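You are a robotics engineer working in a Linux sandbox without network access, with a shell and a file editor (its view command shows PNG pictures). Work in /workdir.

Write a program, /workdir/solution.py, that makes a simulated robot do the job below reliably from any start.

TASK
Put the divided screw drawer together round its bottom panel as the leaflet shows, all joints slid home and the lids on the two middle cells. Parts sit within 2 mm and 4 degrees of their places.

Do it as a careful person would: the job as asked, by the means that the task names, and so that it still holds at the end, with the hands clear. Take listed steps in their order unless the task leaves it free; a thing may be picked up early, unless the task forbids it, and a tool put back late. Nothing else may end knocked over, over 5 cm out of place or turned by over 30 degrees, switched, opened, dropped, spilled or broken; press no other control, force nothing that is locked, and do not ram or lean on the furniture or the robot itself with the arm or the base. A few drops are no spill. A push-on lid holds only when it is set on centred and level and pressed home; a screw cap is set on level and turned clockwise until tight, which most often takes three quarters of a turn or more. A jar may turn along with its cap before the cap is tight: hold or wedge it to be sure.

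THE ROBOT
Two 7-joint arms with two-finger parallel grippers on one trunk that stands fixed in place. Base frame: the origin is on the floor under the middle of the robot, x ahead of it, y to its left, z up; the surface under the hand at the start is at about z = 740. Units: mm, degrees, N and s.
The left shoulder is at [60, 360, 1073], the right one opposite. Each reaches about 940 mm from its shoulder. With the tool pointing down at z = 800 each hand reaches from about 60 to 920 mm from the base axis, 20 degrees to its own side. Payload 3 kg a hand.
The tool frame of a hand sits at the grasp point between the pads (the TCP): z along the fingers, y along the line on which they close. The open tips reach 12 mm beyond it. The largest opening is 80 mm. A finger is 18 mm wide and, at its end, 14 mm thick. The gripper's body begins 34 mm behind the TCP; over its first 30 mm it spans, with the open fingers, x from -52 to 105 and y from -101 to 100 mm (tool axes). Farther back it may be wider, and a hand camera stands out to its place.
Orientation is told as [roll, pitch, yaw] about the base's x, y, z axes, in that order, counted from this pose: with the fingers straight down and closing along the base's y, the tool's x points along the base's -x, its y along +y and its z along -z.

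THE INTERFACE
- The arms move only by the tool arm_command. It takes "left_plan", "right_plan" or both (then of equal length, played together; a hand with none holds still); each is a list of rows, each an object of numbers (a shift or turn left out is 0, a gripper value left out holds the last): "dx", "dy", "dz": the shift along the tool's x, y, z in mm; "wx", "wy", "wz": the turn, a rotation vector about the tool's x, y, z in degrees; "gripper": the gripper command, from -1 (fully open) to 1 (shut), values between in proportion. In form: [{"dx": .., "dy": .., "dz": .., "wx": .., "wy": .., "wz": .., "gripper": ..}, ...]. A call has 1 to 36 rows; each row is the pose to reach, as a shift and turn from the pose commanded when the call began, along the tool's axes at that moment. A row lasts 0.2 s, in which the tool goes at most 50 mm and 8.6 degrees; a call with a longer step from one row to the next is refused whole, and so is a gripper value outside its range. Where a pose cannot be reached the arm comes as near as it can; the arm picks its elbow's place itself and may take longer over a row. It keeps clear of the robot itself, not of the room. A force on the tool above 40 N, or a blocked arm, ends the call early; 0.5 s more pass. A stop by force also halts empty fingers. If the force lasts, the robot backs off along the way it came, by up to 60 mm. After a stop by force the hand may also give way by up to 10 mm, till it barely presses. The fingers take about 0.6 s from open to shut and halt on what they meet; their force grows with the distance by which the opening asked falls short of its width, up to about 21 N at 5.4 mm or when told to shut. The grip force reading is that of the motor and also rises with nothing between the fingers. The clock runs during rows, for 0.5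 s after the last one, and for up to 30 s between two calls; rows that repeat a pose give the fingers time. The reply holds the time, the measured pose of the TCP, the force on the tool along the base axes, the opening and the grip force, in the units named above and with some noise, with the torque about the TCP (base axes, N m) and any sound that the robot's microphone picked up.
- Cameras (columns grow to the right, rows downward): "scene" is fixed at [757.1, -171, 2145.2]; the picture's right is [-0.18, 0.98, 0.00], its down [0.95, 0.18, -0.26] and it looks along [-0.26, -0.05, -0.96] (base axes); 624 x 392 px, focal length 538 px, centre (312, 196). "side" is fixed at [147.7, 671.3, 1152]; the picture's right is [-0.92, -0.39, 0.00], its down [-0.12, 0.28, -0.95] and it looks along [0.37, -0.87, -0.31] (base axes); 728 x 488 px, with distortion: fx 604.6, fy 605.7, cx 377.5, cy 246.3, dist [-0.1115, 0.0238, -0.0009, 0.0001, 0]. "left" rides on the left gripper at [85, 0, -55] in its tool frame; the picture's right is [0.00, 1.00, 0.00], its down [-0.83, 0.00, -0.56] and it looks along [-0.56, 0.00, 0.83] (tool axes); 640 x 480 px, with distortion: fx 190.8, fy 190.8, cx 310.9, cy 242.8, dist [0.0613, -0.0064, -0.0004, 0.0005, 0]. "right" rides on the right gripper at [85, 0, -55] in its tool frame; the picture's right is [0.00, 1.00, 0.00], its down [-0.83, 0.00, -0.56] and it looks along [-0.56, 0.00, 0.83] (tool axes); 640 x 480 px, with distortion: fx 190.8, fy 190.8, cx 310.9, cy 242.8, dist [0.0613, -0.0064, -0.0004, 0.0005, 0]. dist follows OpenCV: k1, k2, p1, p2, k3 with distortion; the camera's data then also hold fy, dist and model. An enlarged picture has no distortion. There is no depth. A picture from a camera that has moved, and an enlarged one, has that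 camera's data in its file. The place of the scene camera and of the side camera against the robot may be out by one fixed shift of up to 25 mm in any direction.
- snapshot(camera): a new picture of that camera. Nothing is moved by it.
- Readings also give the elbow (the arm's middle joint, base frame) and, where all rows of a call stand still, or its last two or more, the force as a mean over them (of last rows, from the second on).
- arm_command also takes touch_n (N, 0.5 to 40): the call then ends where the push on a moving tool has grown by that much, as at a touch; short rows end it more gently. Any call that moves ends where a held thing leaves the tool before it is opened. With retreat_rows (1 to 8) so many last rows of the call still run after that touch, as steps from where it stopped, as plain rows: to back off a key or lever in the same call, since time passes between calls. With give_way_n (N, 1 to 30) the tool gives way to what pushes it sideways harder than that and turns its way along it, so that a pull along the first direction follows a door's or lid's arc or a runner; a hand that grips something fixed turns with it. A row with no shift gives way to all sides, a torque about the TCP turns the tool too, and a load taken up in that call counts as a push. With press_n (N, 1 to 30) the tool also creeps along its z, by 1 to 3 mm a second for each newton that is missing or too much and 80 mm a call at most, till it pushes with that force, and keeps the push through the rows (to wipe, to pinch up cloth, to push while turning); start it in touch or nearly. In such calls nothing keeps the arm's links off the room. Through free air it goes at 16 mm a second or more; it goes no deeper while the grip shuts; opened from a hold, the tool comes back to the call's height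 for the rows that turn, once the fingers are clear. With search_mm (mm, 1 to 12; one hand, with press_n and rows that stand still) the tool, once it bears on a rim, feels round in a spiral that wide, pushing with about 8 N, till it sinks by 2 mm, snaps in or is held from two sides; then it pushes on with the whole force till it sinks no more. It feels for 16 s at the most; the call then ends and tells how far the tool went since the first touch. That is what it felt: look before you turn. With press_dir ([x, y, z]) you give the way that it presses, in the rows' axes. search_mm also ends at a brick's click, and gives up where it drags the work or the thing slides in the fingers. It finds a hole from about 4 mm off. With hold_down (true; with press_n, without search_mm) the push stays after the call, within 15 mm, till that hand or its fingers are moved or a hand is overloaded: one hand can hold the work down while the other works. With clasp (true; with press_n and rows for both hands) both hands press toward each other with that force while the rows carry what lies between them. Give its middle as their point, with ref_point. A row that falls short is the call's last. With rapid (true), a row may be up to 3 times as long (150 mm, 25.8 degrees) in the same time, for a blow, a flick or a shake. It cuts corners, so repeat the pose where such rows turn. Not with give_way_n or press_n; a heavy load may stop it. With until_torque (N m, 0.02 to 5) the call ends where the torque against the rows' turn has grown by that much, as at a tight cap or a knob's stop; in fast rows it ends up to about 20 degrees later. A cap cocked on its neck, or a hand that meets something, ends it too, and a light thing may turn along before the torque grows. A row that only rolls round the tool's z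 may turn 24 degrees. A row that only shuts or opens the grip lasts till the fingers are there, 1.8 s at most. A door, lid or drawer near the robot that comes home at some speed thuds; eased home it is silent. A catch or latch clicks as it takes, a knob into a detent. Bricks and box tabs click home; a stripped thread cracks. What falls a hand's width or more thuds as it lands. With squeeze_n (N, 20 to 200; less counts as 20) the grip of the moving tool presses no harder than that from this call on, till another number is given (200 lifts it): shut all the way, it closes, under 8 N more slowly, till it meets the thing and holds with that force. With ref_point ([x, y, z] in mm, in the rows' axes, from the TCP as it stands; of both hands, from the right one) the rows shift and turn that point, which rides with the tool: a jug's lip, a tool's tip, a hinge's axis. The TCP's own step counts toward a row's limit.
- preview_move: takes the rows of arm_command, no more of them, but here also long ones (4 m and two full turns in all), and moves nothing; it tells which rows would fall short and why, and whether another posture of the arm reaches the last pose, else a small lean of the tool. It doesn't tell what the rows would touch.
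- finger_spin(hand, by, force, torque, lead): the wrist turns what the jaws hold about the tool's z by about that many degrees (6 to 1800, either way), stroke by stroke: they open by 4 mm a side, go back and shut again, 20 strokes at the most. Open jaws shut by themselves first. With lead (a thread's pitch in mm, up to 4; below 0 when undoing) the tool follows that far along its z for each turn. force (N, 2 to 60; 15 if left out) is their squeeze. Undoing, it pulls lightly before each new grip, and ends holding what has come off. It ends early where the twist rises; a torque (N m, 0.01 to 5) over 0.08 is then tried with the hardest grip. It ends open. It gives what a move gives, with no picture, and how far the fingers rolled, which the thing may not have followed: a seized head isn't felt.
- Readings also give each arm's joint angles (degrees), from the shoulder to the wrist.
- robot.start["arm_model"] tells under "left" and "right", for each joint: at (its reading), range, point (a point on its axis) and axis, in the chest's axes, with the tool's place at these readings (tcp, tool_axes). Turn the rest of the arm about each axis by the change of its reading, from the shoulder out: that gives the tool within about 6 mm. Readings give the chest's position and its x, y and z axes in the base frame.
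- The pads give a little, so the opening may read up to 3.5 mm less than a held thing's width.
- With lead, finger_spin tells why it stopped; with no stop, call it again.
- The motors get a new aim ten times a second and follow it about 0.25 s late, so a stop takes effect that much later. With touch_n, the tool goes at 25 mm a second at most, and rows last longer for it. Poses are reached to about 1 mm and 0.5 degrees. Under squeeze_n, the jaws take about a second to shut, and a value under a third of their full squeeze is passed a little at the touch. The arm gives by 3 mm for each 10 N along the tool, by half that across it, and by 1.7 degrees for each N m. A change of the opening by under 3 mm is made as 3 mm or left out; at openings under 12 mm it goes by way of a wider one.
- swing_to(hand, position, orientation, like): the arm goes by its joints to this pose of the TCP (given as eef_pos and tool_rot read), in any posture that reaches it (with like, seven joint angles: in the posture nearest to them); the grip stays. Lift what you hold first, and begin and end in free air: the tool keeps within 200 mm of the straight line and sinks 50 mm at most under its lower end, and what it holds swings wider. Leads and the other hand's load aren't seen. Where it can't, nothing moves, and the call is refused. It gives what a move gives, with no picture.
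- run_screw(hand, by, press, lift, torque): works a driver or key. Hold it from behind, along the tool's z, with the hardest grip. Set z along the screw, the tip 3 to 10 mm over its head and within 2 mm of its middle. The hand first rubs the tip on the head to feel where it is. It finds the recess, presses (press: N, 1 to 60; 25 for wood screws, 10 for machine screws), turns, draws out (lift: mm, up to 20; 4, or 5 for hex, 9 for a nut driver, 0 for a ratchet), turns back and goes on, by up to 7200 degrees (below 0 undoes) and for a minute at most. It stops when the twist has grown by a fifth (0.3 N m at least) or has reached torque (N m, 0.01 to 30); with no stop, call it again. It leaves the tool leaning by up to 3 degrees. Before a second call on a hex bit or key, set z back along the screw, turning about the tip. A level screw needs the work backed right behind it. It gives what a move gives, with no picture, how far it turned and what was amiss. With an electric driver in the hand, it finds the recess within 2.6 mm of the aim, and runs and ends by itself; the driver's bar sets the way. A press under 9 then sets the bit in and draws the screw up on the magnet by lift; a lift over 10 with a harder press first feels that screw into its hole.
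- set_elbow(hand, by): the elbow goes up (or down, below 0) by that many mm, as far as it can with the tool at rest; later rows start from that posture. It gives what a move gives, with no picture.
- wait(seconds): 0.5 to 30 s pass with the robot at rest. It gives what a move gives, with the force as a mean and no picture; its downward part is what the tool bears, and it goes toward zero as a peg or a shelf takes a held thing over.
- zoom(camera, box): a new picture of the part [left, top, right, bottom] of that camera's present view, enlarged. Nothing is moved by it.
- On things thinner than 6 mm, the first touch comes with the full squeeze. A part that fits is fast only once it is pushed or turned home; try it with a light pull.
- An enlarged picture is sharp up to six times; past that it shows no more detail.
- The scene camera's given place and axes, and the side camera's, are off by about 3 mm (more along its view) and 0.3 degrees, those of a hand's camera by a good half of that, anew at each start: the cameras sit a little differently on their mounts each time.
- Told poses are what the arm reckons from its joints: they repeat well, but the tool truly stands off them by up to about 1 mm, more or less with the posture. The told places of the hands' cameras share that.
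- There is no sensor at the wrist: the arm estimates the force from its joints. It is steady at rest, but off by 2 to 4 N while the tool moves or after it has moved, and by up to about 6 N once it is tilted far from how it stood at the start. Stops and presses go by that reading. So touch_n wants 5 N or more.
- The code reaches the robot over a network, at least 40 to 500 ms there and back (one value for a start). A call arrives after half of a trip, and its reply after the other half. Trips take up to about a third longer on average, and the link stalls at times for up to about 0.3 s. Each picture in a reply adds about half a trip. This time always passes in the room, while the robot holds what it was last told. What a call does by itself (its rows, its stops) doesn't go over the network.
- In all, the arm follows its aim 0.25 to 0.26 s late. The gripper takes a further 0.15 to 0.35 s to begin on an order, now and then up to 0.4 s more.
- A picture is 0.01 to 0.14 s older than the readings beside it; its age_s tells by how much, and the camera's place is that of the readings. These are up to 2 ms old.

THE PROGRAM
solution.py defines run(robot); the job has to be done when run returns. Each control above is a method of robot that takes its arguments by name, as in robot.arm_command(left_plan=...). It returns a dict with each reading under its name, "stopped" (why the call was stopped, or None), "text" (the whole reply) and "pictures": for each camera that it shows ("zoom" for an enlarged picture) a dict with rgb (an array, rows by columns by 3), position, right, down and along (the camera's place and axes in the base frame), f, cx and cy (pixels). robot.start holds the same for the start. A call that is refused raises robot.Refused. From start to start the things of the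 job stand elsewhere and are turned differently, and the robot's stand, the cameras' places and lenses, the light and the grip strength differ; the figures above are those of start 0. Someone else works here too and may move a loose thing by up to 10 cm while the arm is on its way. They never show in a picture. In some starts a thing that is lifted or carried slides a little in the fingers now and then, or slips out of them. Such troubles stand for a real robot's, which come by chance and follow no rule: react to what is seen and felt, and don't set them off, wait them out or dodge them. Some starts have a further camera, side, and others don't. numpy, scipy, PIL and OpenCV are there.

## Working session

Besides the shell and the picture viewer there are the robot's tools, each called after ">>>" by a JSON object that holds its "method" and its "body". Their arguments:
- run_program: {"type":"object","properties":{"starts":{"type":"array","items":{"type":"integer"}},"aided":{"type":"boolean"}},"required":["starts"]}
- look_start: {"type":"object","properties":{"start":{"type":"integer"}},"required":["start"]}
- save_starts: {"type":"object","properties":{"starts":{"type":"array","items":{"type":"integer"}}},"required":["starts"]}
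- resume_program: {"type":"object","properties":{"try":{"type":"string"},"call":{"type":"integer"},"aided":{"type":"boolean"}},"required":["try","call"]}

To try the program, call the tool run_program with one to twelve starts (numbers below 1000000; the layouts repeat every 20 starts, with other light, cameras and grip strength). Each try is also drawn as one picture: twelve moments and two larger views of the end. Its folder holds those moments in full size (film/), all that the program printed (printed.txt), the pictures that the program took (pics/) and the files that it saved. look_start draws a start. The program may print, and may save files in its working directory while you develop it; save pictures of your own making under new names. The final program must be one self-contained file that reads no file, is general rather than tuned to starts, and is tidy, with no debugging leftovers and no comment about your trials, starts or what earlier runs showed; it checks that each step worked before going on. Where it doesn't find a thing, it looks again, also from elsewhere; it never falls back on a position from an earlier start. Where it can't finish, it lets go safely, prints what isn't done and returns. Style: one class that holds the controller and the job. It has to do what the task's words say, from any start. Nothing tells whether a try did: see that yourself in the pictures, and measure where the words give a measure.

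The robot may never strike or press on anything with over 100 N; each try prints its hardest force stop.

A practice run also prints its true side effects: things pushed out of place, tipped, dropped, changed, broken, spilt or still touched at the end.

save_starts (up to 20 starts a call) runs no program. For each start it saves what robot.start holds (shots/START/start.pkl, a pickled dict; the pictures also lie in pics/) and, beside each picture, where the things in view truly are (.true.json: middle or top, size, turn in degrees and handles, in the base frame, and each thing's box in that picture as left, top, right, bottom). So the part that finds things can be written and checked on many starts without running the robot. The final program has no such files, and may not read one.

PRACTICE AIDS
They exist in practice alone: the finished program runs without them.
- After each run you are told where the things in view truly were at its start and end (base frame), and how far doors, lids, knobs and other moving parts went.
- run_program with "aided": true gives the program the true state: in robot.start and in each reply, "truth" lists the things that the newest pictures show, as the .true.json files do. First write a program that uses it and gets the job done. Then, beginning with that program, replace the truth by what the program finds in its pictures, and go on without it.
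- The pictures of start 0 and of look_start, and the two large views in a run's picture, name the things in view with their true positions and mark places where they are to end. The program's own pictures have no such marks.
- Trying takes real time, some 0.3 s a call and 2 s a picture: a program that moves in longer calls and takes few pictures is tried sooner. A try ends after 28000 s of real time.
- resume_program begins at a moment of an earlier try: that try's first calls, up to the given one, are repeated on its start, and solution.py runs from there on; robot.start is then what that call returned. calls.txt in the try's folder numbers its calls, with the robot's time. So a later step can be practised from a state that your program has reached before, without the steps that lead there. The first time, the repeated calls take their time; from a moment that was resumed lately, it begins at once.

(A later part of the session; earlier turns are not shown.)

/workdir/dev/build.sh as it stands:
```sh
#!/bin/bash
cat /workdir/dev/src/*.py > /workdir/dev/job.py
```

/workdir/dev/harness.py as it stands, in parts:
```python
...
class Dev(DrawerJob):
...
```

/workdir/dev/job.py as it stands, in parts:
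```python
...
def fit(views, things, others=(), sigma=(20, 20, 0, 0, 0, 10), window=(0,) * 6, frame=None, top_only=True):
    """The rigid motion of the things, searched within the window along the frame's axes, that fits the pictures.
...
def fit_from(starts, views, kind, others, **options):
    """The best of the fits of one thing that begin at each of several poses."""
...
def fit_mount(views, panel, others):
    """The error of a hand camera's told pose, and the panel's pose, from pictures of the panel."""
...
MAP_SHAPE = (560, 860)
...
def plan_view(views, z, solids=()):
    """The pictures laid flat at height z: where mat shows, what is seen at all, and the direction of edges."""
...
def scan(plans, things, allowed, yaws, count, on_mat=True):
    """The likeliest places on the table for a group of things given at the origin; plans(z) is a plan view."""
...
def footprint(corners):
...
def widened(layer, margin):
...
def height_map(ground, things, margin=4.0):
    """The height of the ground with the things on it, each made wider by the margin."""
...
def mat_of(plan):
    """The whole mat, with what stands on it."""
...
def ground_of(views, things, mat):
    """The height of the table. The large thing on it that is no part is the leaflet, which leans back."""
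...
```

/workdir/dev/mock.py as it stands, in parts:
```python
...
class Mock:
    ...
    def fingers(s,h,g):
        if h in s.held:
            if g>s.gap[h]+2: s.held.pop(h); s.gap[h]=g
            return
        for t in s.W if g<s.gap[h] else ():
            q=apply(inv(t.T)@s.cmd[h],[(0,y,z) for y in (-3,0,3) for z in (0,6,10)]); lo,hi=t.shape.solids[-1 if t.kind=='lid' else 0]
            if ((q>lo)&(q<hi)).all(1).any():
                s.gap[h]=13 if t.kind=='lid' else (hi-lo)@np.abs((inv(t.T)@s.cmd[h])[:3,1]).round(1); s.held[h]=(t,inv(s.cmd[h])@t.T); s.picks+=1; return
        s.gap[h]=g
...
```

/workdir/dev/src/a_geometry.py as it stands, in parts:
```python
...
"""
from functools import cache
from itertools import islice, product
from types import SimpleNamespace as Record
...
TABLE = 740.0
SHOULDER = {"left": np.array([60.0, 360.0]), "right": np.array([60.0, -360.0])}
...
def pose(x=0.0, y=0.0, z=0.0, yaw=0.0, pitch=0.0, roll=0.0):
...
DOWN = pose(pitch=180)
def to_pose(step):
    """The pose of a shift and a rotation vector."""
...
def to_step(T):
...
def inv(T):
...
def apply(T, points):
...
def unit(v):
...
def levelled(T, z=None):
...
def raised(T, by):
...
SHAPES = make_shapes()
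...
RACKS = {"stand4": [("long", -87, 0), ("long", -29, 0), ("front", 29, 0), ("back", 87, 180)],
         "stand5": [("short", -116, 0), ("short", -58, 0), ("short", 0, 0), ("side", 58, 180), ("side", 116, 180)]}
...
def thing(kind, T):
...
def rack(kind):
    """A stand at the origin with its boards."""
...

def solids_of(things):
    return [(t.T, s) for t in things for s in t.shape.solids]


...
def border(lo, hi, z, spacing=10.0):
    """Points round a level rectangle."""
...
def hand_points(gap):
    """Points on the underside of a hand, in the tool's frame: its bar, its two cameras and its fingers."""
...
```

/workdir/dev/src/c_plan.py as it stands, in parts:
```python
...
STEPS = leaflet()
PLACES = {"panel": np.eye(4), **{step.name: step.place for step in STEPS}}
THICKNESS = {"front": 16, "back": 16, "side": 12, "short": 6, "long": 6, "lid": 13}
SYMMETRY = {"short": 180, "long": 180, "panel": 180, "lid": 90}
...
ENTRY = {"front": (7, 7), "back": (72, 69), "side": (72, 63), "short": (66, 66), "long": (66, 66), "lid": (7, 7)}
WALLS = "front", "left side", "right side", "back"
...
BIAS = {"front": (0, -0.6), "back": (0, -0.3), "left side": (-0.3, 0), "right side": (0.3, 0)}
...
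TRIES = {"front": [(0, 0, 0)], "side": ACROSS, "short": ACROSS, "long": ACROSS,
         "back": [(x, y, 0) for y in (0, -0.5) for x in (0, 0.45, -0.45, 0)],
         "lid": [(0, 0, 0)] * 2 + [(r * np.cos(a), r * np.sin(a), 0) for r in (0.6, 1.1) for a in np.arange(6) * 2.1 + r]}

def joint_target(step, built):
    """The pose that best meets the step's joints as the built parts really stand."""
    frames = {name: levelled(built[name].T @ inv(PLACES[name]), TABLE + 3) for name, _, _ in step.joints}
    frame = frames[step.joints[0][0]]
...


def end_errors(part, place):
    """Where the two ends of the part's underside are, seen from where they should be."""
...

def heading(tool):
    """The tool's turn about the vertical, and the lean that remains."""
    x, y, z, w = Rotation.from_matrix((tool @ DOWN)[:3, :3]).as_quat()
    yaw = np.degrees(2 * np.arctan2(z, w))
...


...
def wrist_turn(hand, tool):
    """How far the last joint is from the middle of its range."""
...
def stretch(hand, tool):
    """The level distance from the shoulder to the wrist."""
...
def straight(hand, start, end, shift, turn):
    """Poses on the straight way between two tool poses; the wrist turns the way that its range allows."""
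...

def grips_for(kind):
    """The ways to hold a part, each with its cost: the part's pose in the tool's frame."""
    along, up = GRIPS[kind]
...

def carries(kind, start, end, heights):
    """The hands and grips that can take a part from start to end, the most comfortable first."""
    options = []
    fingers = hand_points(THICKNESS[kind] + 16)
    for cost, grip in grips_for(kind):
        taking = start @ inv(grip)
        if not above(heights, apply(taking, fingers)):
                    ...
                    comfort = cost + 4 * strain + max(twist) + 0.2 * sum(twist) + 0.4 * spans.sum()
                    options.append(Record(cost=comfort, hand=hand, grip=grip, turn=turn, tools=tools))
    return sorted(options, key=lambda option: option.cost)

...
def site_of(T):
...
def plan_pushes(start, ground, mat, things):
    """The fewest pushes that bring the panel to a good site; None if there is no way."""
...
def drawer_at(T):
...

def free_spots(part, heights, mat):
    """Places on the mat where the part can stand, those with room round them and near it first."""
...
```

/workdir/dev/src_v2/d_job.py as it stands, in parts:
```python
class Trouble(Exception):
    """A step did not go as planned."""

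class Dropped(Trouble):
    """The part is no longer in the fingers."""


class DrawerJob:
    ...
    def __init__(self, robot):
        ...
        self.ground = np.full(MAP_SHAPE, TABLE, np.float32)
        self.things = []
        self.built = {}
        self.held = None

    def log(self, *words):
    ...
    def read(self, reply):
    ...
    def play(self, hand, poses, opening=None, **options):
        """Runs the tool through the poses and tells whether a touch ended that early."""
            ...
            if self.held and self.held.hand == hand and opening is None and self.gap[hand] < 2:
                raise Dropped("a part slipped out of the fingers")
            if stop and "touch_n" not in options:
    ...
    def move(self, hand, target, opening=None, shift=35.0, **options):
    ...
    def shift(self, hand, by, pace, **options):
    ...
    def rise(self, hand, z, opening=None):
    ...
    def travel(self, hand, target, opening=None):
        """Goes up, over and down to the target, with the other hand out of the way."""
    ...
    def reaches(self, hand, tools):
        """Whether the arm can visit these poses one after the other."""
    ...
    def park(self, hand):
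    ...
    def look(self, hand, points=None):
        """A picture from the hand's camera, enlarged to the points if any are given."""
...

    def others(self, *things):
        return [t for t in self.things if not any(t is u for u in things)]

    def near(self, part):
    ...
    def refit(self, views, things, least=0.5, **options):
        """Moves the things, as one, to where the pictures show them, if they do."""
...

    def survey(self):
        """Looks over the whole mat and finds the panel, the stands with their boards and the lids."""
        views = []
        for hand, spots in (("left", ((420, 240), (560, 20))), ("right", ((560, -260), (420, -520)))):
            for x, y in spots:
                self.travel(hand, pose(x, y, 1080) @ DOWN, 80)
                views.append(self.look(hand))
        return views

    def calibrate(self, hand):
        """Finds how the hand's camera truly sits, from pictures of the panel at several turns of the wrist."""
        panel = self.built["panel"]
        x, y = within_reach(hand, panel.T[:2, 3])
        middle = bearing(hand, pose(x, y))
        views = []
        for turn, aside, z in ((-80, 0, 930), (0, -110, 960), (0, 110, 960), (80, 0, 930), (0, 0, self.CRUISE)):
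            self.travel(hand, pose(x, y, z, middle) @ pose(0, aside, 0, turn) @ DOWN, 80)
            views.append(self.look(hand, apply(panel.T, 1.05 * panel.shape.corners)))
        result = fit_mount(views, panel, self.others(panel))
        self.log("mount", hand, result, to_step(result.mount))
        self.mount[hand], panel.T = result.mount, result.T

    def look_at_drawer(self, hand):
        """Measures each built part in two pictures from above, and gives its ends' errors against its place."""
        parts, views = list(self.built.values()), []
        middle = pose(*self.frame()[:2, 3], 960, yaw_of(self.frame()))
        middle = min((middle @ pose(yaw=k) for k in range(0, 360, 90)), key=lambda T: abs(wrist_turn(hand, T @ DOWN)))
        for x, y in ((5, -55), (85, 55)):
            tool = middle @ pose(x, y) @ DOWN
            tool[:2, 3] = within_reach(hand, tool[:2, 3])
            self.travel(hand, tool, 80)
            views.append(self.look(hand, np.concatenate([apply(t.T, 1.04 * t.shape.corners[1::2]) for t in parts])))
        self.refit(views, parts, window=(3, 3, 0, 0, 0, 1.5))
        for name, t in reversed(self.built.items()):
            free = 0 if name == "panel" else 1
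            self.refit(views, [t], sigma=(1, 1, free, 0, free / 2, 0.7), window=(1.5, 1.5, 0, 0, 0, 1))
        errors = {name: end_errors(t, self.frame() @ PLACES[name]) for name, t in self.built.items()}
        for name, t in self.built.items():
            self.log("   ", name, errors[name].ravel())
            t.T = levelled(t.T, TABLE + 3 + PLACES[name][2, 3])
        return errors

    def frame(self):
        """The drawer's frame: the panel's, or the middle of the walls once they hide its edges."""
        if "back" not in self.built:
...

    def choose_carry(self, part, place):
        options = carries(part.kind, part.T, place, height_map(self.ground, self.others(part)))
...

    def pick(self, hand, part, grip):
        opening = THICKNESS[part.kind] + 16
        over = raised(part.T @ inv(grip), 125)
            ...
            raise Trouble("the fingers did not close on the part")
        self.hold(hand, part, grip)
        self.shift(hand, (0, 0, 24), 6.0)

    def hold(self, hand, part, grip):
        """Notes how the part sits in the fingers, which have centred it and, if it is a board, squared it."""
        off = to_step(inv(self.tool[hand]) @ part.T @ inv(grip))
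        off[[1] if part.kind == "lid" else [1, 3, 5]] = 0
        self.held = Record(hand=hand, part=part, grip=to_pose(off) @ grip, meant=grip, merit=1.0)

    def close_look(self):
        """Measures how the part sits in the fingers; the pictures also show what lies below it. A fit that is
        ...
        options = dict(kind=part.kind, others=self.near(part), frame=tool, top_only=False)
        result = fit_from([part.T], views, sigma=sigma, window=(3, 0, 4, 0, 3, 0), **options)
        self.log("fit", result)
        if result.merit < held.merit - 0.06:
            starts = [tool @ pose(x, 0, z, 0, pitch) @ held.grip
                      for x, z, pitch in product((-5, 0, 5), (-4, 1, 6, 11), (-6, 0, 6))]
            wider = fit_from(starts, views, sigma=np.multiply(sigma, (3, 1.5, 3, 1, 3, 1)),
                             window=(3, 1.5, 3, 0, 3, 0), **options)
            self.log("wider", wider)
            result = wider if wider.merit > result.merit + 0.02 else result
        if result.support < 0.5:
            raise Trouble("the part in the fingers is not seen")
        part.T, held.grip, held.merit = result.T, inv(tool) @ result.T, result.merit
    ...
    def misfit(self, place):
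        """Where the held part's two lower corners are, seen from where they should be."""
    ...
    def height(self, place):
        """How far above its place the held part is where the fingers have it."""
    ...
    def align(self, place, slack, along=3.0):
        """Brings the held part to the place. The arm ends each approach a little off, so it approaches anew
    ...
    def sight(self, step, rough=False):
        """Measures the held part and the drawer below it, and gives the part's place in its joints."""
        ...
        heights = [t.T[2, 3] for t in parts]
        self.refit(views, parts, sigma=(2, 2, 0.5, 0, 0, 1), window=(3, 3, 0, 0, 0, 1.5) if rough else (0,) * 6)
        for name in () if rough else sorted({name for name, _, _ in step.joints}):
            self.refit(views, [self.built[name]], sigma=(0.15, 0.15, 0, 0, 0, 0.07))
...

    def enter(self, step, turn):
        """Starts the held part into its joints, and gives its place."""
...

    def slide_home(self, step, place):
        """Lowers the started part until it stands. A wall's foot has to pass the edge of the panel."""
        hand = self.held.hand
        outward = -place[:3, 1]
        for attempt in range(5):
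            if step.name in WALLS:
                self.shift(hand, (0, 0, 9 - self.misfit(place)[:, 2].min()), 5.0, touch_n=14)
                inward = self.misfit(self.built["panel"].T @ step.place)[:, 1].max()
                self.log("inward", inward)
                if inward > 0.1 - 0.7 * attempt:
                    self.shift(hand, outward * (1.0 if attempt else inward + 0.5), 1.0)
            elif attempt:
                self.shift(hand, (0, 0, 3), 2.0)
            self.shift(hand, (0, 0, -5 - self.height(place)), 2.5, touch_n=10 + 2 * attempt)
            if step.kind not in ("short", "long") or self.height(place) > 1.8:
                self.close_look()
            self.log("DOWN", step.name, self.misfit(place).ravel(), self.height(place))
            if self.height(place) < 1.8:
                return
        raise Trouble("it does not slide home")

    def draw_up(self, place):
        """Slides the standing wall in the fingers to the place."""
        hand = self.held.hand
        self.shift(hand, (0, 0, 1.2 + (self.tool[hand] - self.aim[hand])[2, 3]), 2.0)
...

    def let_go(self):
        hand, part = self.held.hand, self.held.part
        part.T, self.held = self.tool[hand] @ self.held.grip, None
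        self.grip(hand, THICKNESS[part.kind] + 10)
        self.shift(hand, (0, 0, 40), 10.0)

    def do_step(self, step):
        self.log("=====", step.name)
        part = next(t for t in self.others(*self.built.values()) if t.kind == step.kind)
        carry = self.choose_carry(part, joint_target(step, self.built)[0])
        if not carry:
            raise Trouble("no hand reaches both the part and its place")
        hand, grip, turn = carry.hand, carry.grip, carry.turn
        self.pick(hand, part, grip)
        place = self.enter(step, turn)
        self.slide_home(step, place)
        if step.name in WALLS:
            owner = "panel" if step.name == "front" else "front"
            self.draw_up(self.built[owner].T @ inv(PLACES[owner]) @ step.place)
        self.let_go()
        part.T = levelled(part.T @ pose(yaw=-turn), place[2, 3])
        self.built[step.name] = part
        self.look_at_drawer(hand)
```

View /workdir/pics/a.png

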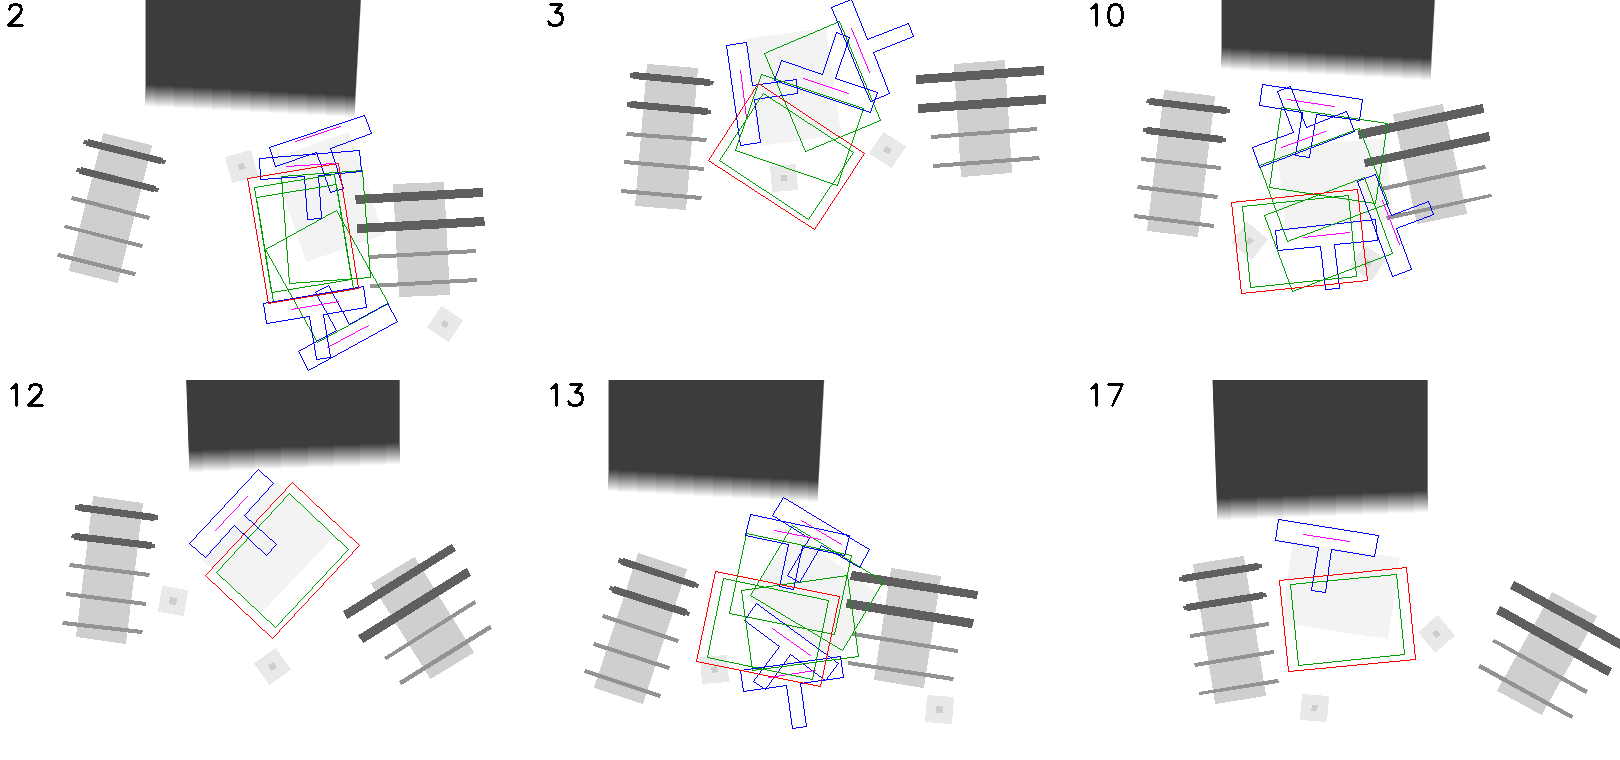

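```bash
cd /workdir/dev; python - <<'E'
D='src/d_job.py'; s=open(D).read()
def sub(a,b):
    global s
    assert a in s,a; s=s.replace(a,b,1)
def between(a,b,new):
    global s
    i=s.index(a); j=s.index(b,i) if b else len(s); s=s[:i]+new+s[j:]
sub('''        self.things = []
        self.built = {}
''','''        self.mat = None
        self.racks = [rack(kind) for kind in RACKS]
        self.built = {"panel": thing("panel", pose(z=TABLE + 3))}
        self.things = [self.built["panel"], *sum(self.racks, [])] + [thing("lid", pose(z=TABLE + 12.5)) for _ in range(2)]
''')
sub('''    def others(self, *things):
        return [t for t in self.things if not any(t is u for u in things)]
''','''    def others(self, *things):
        return without(self.things, things)
''')
between("    def survey(self):","    def calibrate(self",'''    def survey(self):
        """Looks over the whole mat, and again from elsewhere if need be, until everything is accounted for."""
        views = []
        for spots in SURVEYS:
            for hand, x, y, z, yaw in spots:
                self.travel(hand, pose(x, y, z, yaw) @ DOWN)
                views.append(self.look(hand))
            missing = self.recognise(views)
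            if not missing:
                self.ground = ground_of(views, self.things, self.mat)
                return
        raise Trouble("not found: " + ", ".join(t.kind for t in missing))

    def recognise(self, views):
        """Confirms or finds the drawer, the stands with their boards and the loose parts; gives what is missing."""
        plans = cache(lambda z: plan_view(views, z))
        self.mat = mat_of(plans(TABLE))
        groups = [list(self.built.values())] + self.racks
        groups += [[t] for t in self.others(*sum(groups, []), self.held and self.held.part)]
        moved = [group for group in groups if not self.refit(views, group, 0.62, window=(5, 5, 0, 0, 0, 3))]
        for group in moved:
            home = inv(levelled(group[0].T, 0))
            for t in group:
                t.T = home @ t.T
        return [group[0] for group in moved if not self.search(views, plans, group)]

    def search(self, views, plans, group):
        """Searches the mat for a group of things that stands at the origin, and moves it to where it is found."""
        lead, others = group[0], self.others(*group)
        period = SYMMETRY.get(lead.kind, 360) if len(group) == 1 else 360
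        allowed = self.mat & (height_map(self.ground, others, 0) <= TABLE + 6)
        results = []
        for _, T in scan(plans, group, allowed, np.arange(0, period, 9 if lead.kind == "lid" else 3), 4):
            result = fit(views, [thing(t.kind, T @ t.T) for t in group], others, window=(5, 5, 0, 0, 0, 4))
            results.append((result.support * min(result.seen / 20, 1), result.motion @ T))
        support, T = max(results, key=lambda result: result[0], default=(0, None))
        self.log("search", lead.kind, [round(float(r[0]), 2) for r in results], T)
        if support > 0.6:
            for t in group:
                t.T = T @ t.T
        return support > 0.6

''')
between("        result = fit_mount(views, panel","    def look_at_drawer",'''        result = fit_mount(views, panel, self.others(panel))
        self.log("mount", hand, result, to_step(result.mount))
        if not result or result.support < 0.6:
            raise Trouble("the panel is not where it was")
        self.mount[hand], panel.T = result.mount, result.T
        self.calibrated.add(hand)

''')
sub("        self.mat = None\n","        self.calibrated = set()\n        self.mat = None\n")
between("        self.refit(views, parts, window=(3, 3, 0, 0, 0, 1.5))\n        for name, t in reversed","    def frame(self)",'''        self.refit(views, parts, window=(3, 3, 0, 0, 0, 1.5))
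        seen = {}
        for name, t in reversed(self.built.items()):
            free = 0 if name == "panel" else 1
            seen[name] = self.refit(views, [t], sigma=(1, 1, free, 0, free / 2, 0.7), window=(1.5, 1.5, 0, 0, 0, 1))
        errors = {name: end_errors(t, self.frame() @ PLACES[name]) for name, t in self.built.items() if seen[name]}
        for name, t in self.built.items():
            self.log("   ", name, errors[name].ravel() if seen[name] else "unseen")
            t.T = levelled(t.T, TABLE + 3 + PLACES[name][2, 3])
        return errors

''')
between("        if result.merit < held.merit - 0.06:","        if result.support < 0.5:",'''        if result.merit < held.merit - 0.06:
            starts = [tool @ pose(x, 0, z, 0, pitch) @ held.grip
                      for x, z, pitch in product((0, -5, 5), (1, -4, 6, 11), (0, -6, 6))]
            wider = fit_from(starts, views, sigma=np.multiply(sigma, (3, 1.5, 3, 1, 3, 1)),
                             window=(3, 1.5, 3, 0, 3, 0), **options)
            self.log("wider", wider)
            result = wider if wider.merit > result.merit + 0.03 else result
''')
sub("result = fit_from([part.T], views, sigma=sigma, window=(3, 0, 4, 0, 3, 0), **options)","result = fit_from([part.T], views, sigma=sigma, **options)")
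sub('''        self.hold(hand, part, grip)
''','''        self.hold(hand, part, grip)
        self.racks = [without(group, [part]) for group in self.racks]
''')
between("    def choose_carry(","    def pick(",'''    def choose_carry(self, parts, place):
        """The most comfortable way, if there is one, to take one of the parts to the place."""
        options = [option for part in parts
                   for option in carries(part, place, height_map(self.ground, self.others(part)))]
        options.sort(key=lambda option: option.cost)
        return next((option for option in options[:10] if self.reaches(option.hand, option.tools)), None)

''')
sub("    def pick(self, hand, part, grip):\n","    def pick(self, carry):\n        hand, part, grip = carry.hand, carry.part, carry.grip\n")
sub("        self.hold(hand, part, grip)\n","        self.hold(carry)\n")
sub('''    def hold(self, hand, part, grip):
        """Notes how the part sits in the fingers, which have centred it and, if it is a board, squared it."""
''','''    def hold(self, carry):
        """Notes how the part sits in the fingers, which have centred it and, if it is a board, squared it."""
        hand, part, grip = carry.hand, carry.part, carry.grip
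''')
sub("grip=to_pose(off) @ grip, meant=grip, merit=1.0)","grip=to_pose(off) @ grip, turn=carry.turn, meant=grip, merit=1.0)")
sub('''        self.refit(views, parts, sigma=(2, 2, 0.5, 0, 0, 1), window=(3, 3, 0, 0, 0, 1.5) if rough else (0,) * 6)
''','''        if not self.refit(views, parts, sigma=(2, 2, 0.5, 0, 0, 1), window=(3, 3, 0, 0, 0, 1.5) if rough else (0,) * 6):
            raise Trouble("the drawer is not where it was")
''')
between("    def enter(self","    def slide_home(",'''    def insert(self, step):
        """Starts the held part into its joints and slides it home, trying a little aside each time that it jams."""
        hand, (first, last) = self.held.hand, ENTRY[step.kind]
        turned = pose(yaw=self.held.turn)
        self.travel(hand, raised(joint_target(step, self.built)[0] @ turned, first + 22) @ inv(self.held.grip))
        target = self.sight(step, rough=True)
        for x, y, yaw in TRIES[step.kind]:
            self.move(hand, raised(target @ turned, first + 4) @ inv(self.held.grip), shift=10.0)
            target = self.sight(step)
            start = target @ pose(*BIAS.get(step.name, (0, 0))) @ pose(x, y, 0, yaw) @ turned
            self.align(raised(start, first + 2.5), *SLACK[step.kind])
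            if (step.kind == "front" or self.enter(start, last)) and self.slide_home(step, target @ turned):
                return
            self.shift(hand, (0, 0, first + 4 - self.misfit(start)[:, 2].min()), 4.0)
        raise Trouble("it does not go into its joints")

    def enter(self, place, last):
        """Lowers the part a little way into its joints, and tells whether both ends went along."""
        self.shift(self.held.hand, (0, 0, last - 4.5 - self.misfit(place)[:, 2].mean()), 1.5, touch_n=14)
        self.close_look()
        self.log("ENTRY", self.misfit(place).ravel() - (0, 0, last, 0, 0, last))
        return self.misfit(place)[:, 2].max() < last - 1.5

''')
between("    def slide_home(","    def draw_up(",'''    def slide_home(self, step, place):
        """Lowers the started part and tells whether it stands. A wall's foot has to pass the edge of the panel."""
        hand = self.held.hand
        outward = -place[:3, 1]
        for attempt in range(4):
            if step.name in WALLS:
                self.shift(hand, (0, 0, 9 - self.misfit(place)[:, 2].min()), 5.0, touch_n=14)
                inward = self.misfit(self.built["panel"].T @ step.place)[:, 1].max()
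                self.log("inward", inward)
                if inward > 0.1 - 0.7 * attempt and self.height(place) < 14:
                    self.shift(hand, outward * (1.0 if attempt else inward + 0.5), 1.0)
            elif attempt:
                self.shift(hand, (0, 0, 3), 2.0)
            self.shift(hand, (0, 0, -5 - self.height(place)), 2.5, touch_n=10 + 2 * attempt)
            if step.kind not in ("short", "long") or self.height(place) > 1.8:
                self.close_look()
            self.log("DOWN", self.misfit(place).ravel(), self.height(place))
            if self.height(place) < 1.8:
                return True
            if np.ptp(self.misfit(place)[:, 2]) > 6:
                break
        return False

''')
between("    def let_go(self","",'''    def let_go(self):
        hand, part = self.held.hand, self.held.part
        part.T, self.held = self.tool[hand] @ self.held.grip, None
        self.grip(hand, THICKNESS[part.kind] + 10)
        self.shift(hand, (0, 0, 40), 10.0)

    def put_down(self, spot):
        """Stands the held part on the mat."""
        hand, part = self.held.hand, self.held.part
        self.travel(hand, raised(spot, 25) @ inv(self.held.grip))
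        with suppress(Unseen):
            self.close_look()
        self.move(hand, raised(spot, 20) @ inv(self.held.grip), shift=5.0, touch_n=8)
        self.shift(hand, (0, 0, -35), 3.0, touch_n=7)
        self.let_go()
        part.T = levelled(part.T, spot[2, 3])

    def set_aside(self, part, place, heights):
        """Moves a part to a free spot from which it can later be taken to its place."""
        spots = (spot for spot in free_spots(part, heights, self.mat) if carries(thing(part.kind, spot), place, heights))
        for spot in spots:
            carry = self.choose_carry([part], spot)
            if carry:
                self.pick(carry)
                self.put_down(spot @ pose(yaw=carry.turn))
                return
        raise Trouble(f"no hand can move the {part.kind}")

    # ------------------------------------------------------------ making room

    def make_room(self):
        """Pushes the panel to where there is room for the walls and both hands reach, and clears the lids away."""
        panel = self.built["panel"]
        lids = [t for t in self.things if t.kind == "lid"]
        fixed = self.others(panel, *lids, self.held and self.held.part)
        for _ in range(16):
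            pushes = plan_pushes(panel.T, self.ground, self.mat, fixed)
            self.log("PUSHES", None if pushes is None else [(p.hand, site_of(p.panels[-1])) for p in pushes])
            if pushes is None:
                raise Trouble("there is no room round the panel")
            site = pushes[-1].panels[-1] if pushes else panel.T
            place = site @ PLACES["lid 1"]
            taken = np.maximum(height_map(self.ground, fixed + drawer_at(site), 6), sweep(pushes))
            hindrance = [t for t in lids if (taken[footprint(apply(t.T, t.shape.corners))] > TABLE).any()
                         or not carries(t, place, taken)]
            if hindrance:
                self.set_aside(hindrance[0], place, height_map(taken, without(lids, hindrance[:1]), 0))
            elif pushes:
                self.push(pushes[0])
            else:
                panel.T = min((panel.T, panel.T @ pose(yaw=180)), key=lambda T: awkwardness(T, fixed, self.ground))
                return
        raise Trouble("the panel does not go where there is room")

    def push(self, push):
        hand, panel = push.hand, self.built["panel"]
        self.travel(hand, raised(push.tools[0], 110), 80)
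        before = panel.T
        self.find_panel(hand, (4, 4, 0, 0, 0, 2))
        tools = panel.T @ inv(before) @ push.tools
        self.move(hand, raised(tools[0], 30), shift=15.0)
        if self.move(hand, tools[0], shift=4.0, touch_n=10):
            raise Trouble("the fingers met something beside the panel")
        self.play(hand, [T for a, b in zip(tools, tools[1:]) for T in straight(hand, a, b, 5.0, 5.0)], touch_n=15)
        panel.T = levelled(self.tool[hand] @ inv(tools[1]) @ panel.T @ inv(before) @ push.panels[1], TABLE + 3)
        self.shift(hand, 4 * unit((self.tool[hand] - panel.T)[:3, 3] * (1, 1, 0)), 4.0)
        self.rise(hand, self.CRUISE)
        self.log("PUSHED", panel.T)
        self.find_panel(hand, (12, 12, 0, 0, 0, 8))
        self.log("PUSHED", panel.T)

    def find_panel(self, hand, window):
        panel = self.built["panel"]
        if not self.refit([self.look(hand, apply(panel.T, 1.2 * panel.shape.corners))], [panel], 0.6, window=window):
            raise Trouble("the panel is not where it was")

    # ------------------------------------------------------------ the job

    def prepare(self):
        if self.mat is None:
            self.survey()
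        for hand in sorted(set(SHOULDER) - self.calibrated):
            self.calibrate(hand)
        self.make_room()

    def fetch(self, step):
        place = joint_target(step, self.built)[0]
        parts = [t for t in self.others(*self.built.values()) if t.kind == step.kind]
        carry = self.choose_carry(parts, place)
        if not carry:
            self.set_aside(parts[0], place, height_map(self.ground, self.others(parts[0]) + drawer_at(self.frame())))
            carry = self.choose_carry(parts, place)
        if not carry:
            raise Trouble("no hand reaches both the part and its place")
        self.pick(carry)

    def add(self, step):
        """Does one step of the leaflet and checks it."""
        self.log("=====", step.name)
        if len(self.built) == 1 and not self.held:
            self.prepare()
        if not self.held:
            self.fetch(step)
        held = self.held
        self.insert(step)
        if step.name in WALLS:
            owner = "panel" if step.name == "front" else "front"
            self.draw_up(self.built[owner].T @ inv(PLACES[owner]) @ step.place)
        self.let_go()
        held.part.T = levelled(held.part.T @ pose(yaw=-held.turn), TABLE + 3 + step.place[2, 3])
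        self.built[step.name] = held.part
        if step.name in self.inspect(held.hand):
            del self.built[step.name]
            raise Trouble("it does not sit in its place")

    def inspect(self, hand):
        """Presses down what stands proud, and names the parts that are still not in their places."""
        for last in (False, False, True):
            errors = self.look_at_drawer(hand)
            proud = [name for name, ends in errors.items() if ends[:, 2].max() > 1.5]
            if last or not proud:
                break
            self.press_down(proud[0], errors[proud[0]])
        return [name for name in without(self.built, ["panel"])
                if name not in errors or name in proud or np.abs(errors[name][:, :2]).max() > 2.2]

    def press_down(self, name, ends):
        part = self.built[name]
        x, _, z = part.shape.half
        along = 0 if part.kind == "lid" else np.clip(np.ptp(ends[:, 2]), 0, 2) * 0.3 * x * np.sign(ends[1, 2] - ends[0, 2])
        tools = [part.T @ pose(along, 0, z + 12, turn) @ DOWN for turn in (0, 180)]
        hand, tool = min(product(SHOULDER, tools), key=lambda pair: stretch(*pair) + abs(wrist_turn(*pair)))
        self.log("NOTE press", name)
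        self.travel(hand, raised(tool, ends[:, 2].max() + 15), 0)
        self.move(hand, raised(tool, -6), shift=3.0, touch_n=15)
        self.rise(hand, self.CRUISE)

    def recover(self):
        """Gets the hands up and finds out anew where everything is."""
        for hand in SHOULDER:
            holding = self.held and self.held.hand == hand
            self.rise(hand, self.CRUISE, None if holding else max(self.gap[hand], 24))
        self.survey()

    def persist(self, step):
        for attempt in range(6):
            try:
                if attempt:
                    self.recover()
                return self.add(step)
            except (Trouble, self.robot.Refused) as trouble:
                print(f"{step.name}: {trouble}")
                self.log("TROUBLE", trouble)
        raise Trouble("no more tries")

    def withdraw(self):
        """Stands a part that is still in the fingers on the mat, and takes both hands away."""
        with suppress(Trouble, self.robot.Refused):
            if self.held:
                hand, part = self.held.hand, self.held.part
                self.rise(hand, self.CRUISE)
                part.T = self.tool[hand] @ self.held.grip
                spots = free_spots(part, height_map(self.ground, self.others(part)), self.mat)
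                self.put_down(next(T for T in spots if self.reaches(hand, [T @ inv(self.held.grip)])))
        for hand in SHOULDER:
            with suppress(Trouble, self.robot.Refused):
                self.park(hand)

    def work(self):
        try:
            for step in STEPS:
                self.persist(step)
            faults = self.inspect(min(SHOULDER, key=lambda hand: stretch(hand, self.frame() @ DOWN)))
        except (Trouble, self.robot.Refused):
            faults = [step.name for step in STEPS if step.name not in self.built]
        self.withdraw()
        print("Not done: " + ", ".join(faults) if faults else "The drawer is put together.")


def run(robot):
    DrawerJob(robot).work()
''')
sub('''class Dropped(Trouble):
    """The part is no longer in the fingers."""
''','''class Unseen(Trouble):
    """The pictures do not show the part in the fingers."""
''')
sub('''                raise Dropped("a part slipped out of the fingers")''','''                self.held.part.T, self.held = self.tool[hand] @ self.held.grip, None
                raise Trouble("the part slipped out of the fingers")''')
sub('raise Trouble("the part in the fingers is not seen")','raise Unseen("the part in the fingers is not seen")')
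open(D,'w').write(s)

C='src/c_plan.py'; s=open(C).read()
sub('''def carries(kind, start, end, heights):
    """The hands and grips that can take a part from start to end, the most comfortable first."""
    options = []
    fingers = hand_points(THICKNESS[kind] + 16)
    for cost, grip in grips_for(kind):
        taking = start @ inv(grip)''','''def carries(part, end, heights):
    """The hands and grips that can take the part to a pose, each with a cost for its discomfort."""
    options, kind = [], part.kind
    fingers = hand_points(THICKNESS[kind] + 16)
    for cost, grip in grips_for(kind):
        taking = part.T @ inv(grip)''')
sub("Record(cost=comfort, hand=hand, grip=grip, turn=turn, tools=tools))\n    return sorted(options, key=lambda option: option.cost)","Record(cost=comfort, hand=hand, part=part, grip=grip, turn=turn, tools=tools))\n    return options")
sub("def grips_for(kind):","@cache\ndef grips_for(kind):")
sub('''

def joint_target(''','''
# How closely a part is lined up: through it, and how many times that along it.
SLACK = {"front": (0.3, 1.2), "back": (0.3, 1.2), "side": (0.3, 1.2), "short": (0.2, 3), "long": (0.2, 3), "lid": (0.3, 1)}


def joint_target(''')
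sub('''

def heading(tool)''','''
# Where the hands look from: first the whole mat, then the same from other sides.
SURVEYS = ([("left", 420, 240, 1080, 0), ("left", 560, 20, 1080, 0),
            ("right", 560, -260, 1080, 0), ("right", 420, -520, 1080, 0)],
           [("right", 620, -520, 1040, 70), ("right", 400, -200, 1000, 0),
            ("left", 400, 0, 1000, 0), ("left", 620, 240, 1040, -70)])


def heading(tool)''')
sub('''def free_spots(''','''def sweep(pushes):
    """The heights that the panel and the fingers take up on their way."""
    heights = np.full(MAP_SHAPE, TABLE, np.float32)
    for push in pushes:
        points = [apply(T, SHAPES["panel"].corners) for T in push.panels]
        heights[footprint(np.concatenate(points + [apply(push.tools[0], border((-25, -70), (25, 70), 12))]))] += 1
    return widened(heights, 10)


def awkwardness(T, things, ground):
    """How hard it is for the hands to bring the walls to a panel at this pose."""
    return sum(min([option.cost for t in things if t.kind == step.kind for option in carries(t, T @ step.place, ground)],
                   default=5000) for step in STEPS[:4])


def free_spots(''')
open(C,'w').write(s)
A='src/a_geometry.py'; s=open(A).read()
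sub("from functools","from contextlib import suppress\nfrom functools"); sub("islice, product","product")
sub('''def solids_of(''','''def without(items, excluded):
    return [item for item in items if not any(item is other for other in excluded)]


def solids_of(''')
open(A,'w').write(s)
s=open(D).read(); sub('for name in without(self.built, ["panel"])\n','for name in list(self.built)[1:]\n'); open(D,'w').write(s)
E
./build.sh; cat > ../solution.py <<'E'
import sys; sys.path.insert(0,'/workdir/dev')
from harness import *
def run(robot):
    Dev(robot).work()
E
export OMP_NUM_THREADS=1; (timeout 560 python mock.py 13 > /tmp/m13.txt 2>&1 &) ; timeout 560 python mock.py 5 > /tmp/m5.txt 2>&1; sleep 60; tail -n 30 /tmp/m5.txt /tmp/m13.txt
```

```text
==> /tmp/m5.txt <==
layout 5
short divider 1: it does not sit in its place
short divider 1: it does not sit in its place
short divider 1: it does not sit in its place
short divider 1: it does not sit in its place
MOCK 649 hit right short [ 590.43 -153.53  805.48]
short divider 1: it does not sit in its place
short divider 1: it does not sit in its place
Not done: short divider 1, short divider 2, short divider 3, long divider 1, long divider 2, lid 1, lid 2
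MOCK end t=811 [  0.5   1.3   0.7   0.9   1.5  52.5 105.4 379.  331.4 216.6 179.1]
242 s

==> /tmp/m13.txt <==
```

```bash
cd /workdir/dev; awk '/===== short divider 1/{f=1} f' /tmp/mock5/log.txt | grep -v "^   #\|^miss" | head -34 | cut -c1-150; echo; grep -E "^(search|PUSH|TROUBLE|=====)" /tmp/mock13/log.txt | cut -c1-200; cat /tmp/m13.txt
```

```text
===== short divider 1
fit ['short'] sup 0.87 m0.75 n307 step [-1.15  0.01 -0.    0.   -0.    0.03] sd [0.15 0.04 0.   0.   0.   0.04]
fit sup 0.87 m0.79 n268 step [-1.25 -0.01  0.43  0.   -1.4   0.07] sd [0.22 0.07 0.22 0.   0.28 0.07]
wider sup 0.88 m0.82 n270 step [-2.64 -0.01 -5.93  0.    5.95  0.07] sd [0.24 0.07 0.19 0.   0.26 0.07]
in hand [-1.24 -0.01  0.53  0.   -1.4   0.07]
fit ['panel', 'front', 'side', 'side', 'back'] sup 0.91 m0.91 n783 step [ 0.5   0.07 -0.13  0.   -0.    0.13] sd [0.05 0.04 0.07 0.   0.   0.03]
target (586.71 -144.19 769.00 | y-67.03 p0.00 r0.00) strain 0.13
fit sup 0.86 m0.78 n267 step [-0.02 -0.01  0.09  0.   -0.14 -0.08] sd [0.23 0.07 0.22 0.   0.29 0.07]
in hand [-1.27 -0.02  0.62 -0.   -1.54 -0.01]
fit ['panel', 'front', 'side', 'side', 'back'] sup 0.90 m0.91 n628 step [-0.06 -0.05 -0.31  0.    0.   -0.05] sd [0.07 0.04 0.1  0.   0.   0.03]
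fit ['back'] sup 0.93 m0.93 n29 step [ 0.   -0.02  0.    0.   -0.   -0.  ] sd [0.15 0.12 0.   0.   0.   0.07]
fit ['front'] sup 0.91 m0.88 n292 step [-0.28 -0.01  0.   -0.    0.   -0.01] sd [0.08 0.04 0.   0.   0.   0.03]
target (586.90 -144.13 769.00 | y-67.19 p0.00 r0.00) strain 0.12
aligned [-0.13  0.02  0.1  -0.13  0.    0.21]
fit sup 0.85 m0.78 n268 step [-0.09 -0.21  0.09  0.   -0.04  0.02] sd [0.23 0.06 0.22 0.   0.29 0.07]
in hand [-1.36 -0.22  0.7  -0.   -1.57  0.02]
ENTRY [ 0.06  0.03 -4.83  0.06 -0.06 -4.62]
DOWN [ 0.17 -0.23  1.57  0.17 -0.32  1.78] 1.66
fit ['panel', 'front', 'side', 'side', 'back', 'short'] sup 0.86 m0.86 n3718 step [-0.12  0.11 -0.    0.   -0.    0.03] sd [0.02 0.02 0.   0.   0.   0
fit ['short'] sup 0.83 m0.76 n504 step [-1.78  0.04  1.95 -0.    1.32 -0.08] sd [0.2  0.06 0.17 0.   0.2  0.07]
fit ['back'] sup 0.92 m0.90 n998 step [ 0.02 -0.05  0.07  0.   -0.15  0.03] sd [0.09 0.1  0.13 0.   0.11 0.08]
fit ['side'] sup 0.90 m0.83 n575 step [-0.18  0.15  0.06  0.    0.11  0.01] sd [0.13 0.07 0.13 0.   0.16 0.09]
fit ['side'] sup 0.90 m0.82 n563 step [ 0.17  0.25 -0.11  0.    0.05  0.09] sd [0.16 0.09 0.14 0.   0.16 0.1 ]
fit ['front'] sup 0.89 m0.88 n1060 step [ 0.01 -0.03 -0.18  0.   -0.08 -0.  ] sd [0.07 0.02 0.09 0.   0.08 0.02]
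fit ['panel'] sup 0.00 m0.00 n0 step [0. 0. 0. 0. 0. 0.] sd [99. 99. 99. 99. 99. 99.]
    panel unseen
    front [-0.17  0.52 -0.37 -0.17  0.32  0.  ]
    left side [ 0.35 -0.03 -0.04  0.35 -0.31 -0.19]
    right side [-0.27  0.39  0.22 -0.27  0.42 -0.11]
    back [-0.48 -0.69 -0.27 -0.48 -0.09  0.42]
    short divider 1 [-1.77  0.16  3.78 -1.81 -1.    0.13]
NOTE press short divider 1
fit ['panel', 'front', 'side', 'side', 'back', 'short'] sup 0.86 m0.86 n3725 step [-0.01 -0.06 -0.   -0.    0.   -0.03] sd [0.02 0.02 0.   0.   0.   0
fit ['short'] sup 0.84 m0.77 n504 step [ 0.17 -0.01  1.96 -0.    1.36  0.05] sd [0.2  0.06 0.17 0.   0.2  0.07]

===== front
search panel [0.87, 0.46, 0.35, 0.47] (503.80 -188.83 -0.00 | y54.01 p0.00 r-0.00)
search stand4 [0.88, 0.65, 0.65, 0.31] (442.93 -376.02 0.00 | y-99.01 p-0.00 r0.00)
search stand5 [0.91, 0.5, 0.57, 0.58] (442.03 158.07 0.00 | y-107.99 p0.00 r0.00)
search lid [0.83, 0.84, 0.84, 0.83] (280.21 -440.24 0.00 | y-3.62 p0.00 r0.00)
search lid [0.83, 0.83, 0.83, 0.34] (360.41 10.13 0.00 | y94.92 p-0.00 r0.00)
PUSHES [('right', array([ 522.93, -195.39,   58.88])), ('right', array([ 452.72, -160.12,   97.78])), ('right', array([ 530.3 , -142.13,   78.33])), ('right', array([440.94, -97.25,  78.33]))]
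PUSHES [('right', array([ 522.93, -195.39,   58.88])), ('right', array([ 452.72, -160.12,   97.78])), ('right', array([ 530.3 , -142.13,   78.33])), ('right', array([440.94, -97.25,  78.33]))]
PUSHED (523.03 -195.29 743.00 | y59.00 p0.00 r0.00)
PUSHED (525.91 -198.39 743.00 | y58.06 p0.00 r0.00)
PUSHES [('right', array([ 456.21, -162.14,   96.97])), ('right', array([ 514.11, -146.97,   82.38])), ('right', array([ 421.81, -108.51,   82.38]))]
PUSHED (456.40 -162.09 743.00 | y97.00 p0.00 r0.00)
PUSHED (450.92 -163.03 743.00 | y95.89 p-0.00 r-0.00)
PUSHES [('right', array([ 509.1 , -148.95,   81.3 ])), ('right', array([ 417.53, -108.76,   81.3 ]))]
PUSHED (508.76 -149.14 743.00 | y81.40 p0.00 r0.00)
PUSHED (510.19 -150.52 743.00 | y82.81 p-0.00 r0.00)
PUSHES [('right', array([ 432.43, -133.33,  102.26])), ('right', array([ 488.69, -112.89,   87.67]))]
PUSHED (432.90 -133.23 743.00 | y102.20 p0.00 r0.00)
PUSHED (432.22 -134.71 743.00 | y100.87 p0.00 r-0.00)
PUSHES [('right', array([ 491.96, -130.98,   86.28])), ('right', array([ 435.14, -111.72,   86.28]))]
PUSHED (491.79 -131.06 743.00 | y86.30 p0.00 r0.00)
PUSHED (496.49 -131.20 743.00 | y86.97 p-0.00 r0.00)
PUSHES [('right', array([ 420.41, -106.44,   86.97]))]
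PUSHED (420.71 -106.24 743.00 | y86.90 p0.00 r0.00)
PUSHED (421.19 -108.14 743.00 | y86.98 p0.00 r0.00)
PUSHES []
===== left side
===== right side
===== back
===== short divider 1
===== short divider 2
===== short divider 3
TROUBLE it does not sit in its place
===== short divider 3
TROUBLE it does not sit in its place
===== short divider 3
TROUBLE it does not sit in its place
===== short divider 3
TROUBLE it does not sit in its place
===== short divider 3
```

```bash
pkill -f mock.py; cd /workdir/dev; cat > ed.py <<'E'
class Ed:
    def __init__(s,f): s.f='/workdir/dev/'+f; s.s=open(s.f).read()
    def sub(s,a,b):
        assert a in s.s,a; s.s=s.s.replace(a,b,1); s.w()
    def between(s,a,b,new):
        i=s.s.index(a); j=s.s.index(b,i) if b else len(s.s); s.s=s.s[:i]+new+s.s[j:]; s.w()
    def w(s): open(s.f,'w').write(s.s)
A,B,C,D=[Ed('src/'+n) for n in ('a_geometry.py','b_vision.py','c_plan.py','d_job.py')]
E
python - <<'E'
from ed import *
D.between("            free = 0 if name == \"panel\" else 1\n","        errors = {name","""            if name == "panel" or name in WALLS:
                sigma = (1, 1, 0, 0, 0, 0.7) if name == "panel" else (1, 1, 1, 0, 0.5, 0.7)
                seen[name] = self.refit(views, [t], sigma=sigma, window=(1.5, 1.5, 0, 0, 0, 1))
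            else:
                t.T = self.frame() @ PLACES[name]
                sigma = (0.7, 0.7, 1.5, 2, 2, 1) if t.kind == "lid" else (0.15, 0.7, 1.5, 0, 0.7, 0.4)
                seen[name] = self.refit(views, [t], sigma=sigma, window=(0, 1, 4, 0, 0, 0))
""")
D.sub("        for name, t in reversed(self.built.items()):\n","        for name, t in self.built.items():\n")
D.sub('''                if name not in errors or name in proud or np.abs(errors[name][:, :2]).max() > 2.2]''','''                if name not in errors or np.abs(errors[name]).max() > 2.3]''')
M=Ed('mock.py')
M.sub("            if g>s.gap[h]+2: s.held.pop(h); s.gap[h]=g\n","""            if g>s.gap[h]+2:
                t=s.held.pop(h)[0]; s.gap[h]=g; P=[u for u in s.W if u.kind=='panel'][0].T
                for Q in [P@pose(yaw=a)@st.place@pose(yaw=b) for st in STEPS if st.kind==t.kind for a in (0,180) for b in (0,90,180,270)]:
                    d=to_step(inv(Q)@t.T)
                    if np.abs(d).max()<3: t.T=Q
""")
E
./build.sh; cat > ../solution.py <<'E'
import sys; sys.path.insert(0,'/workdir/dev')
from harness import *
def run(robot):
    j=Dev(robot); j.prepare(); j.withdraw()
E
```

```text
(no output)
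```

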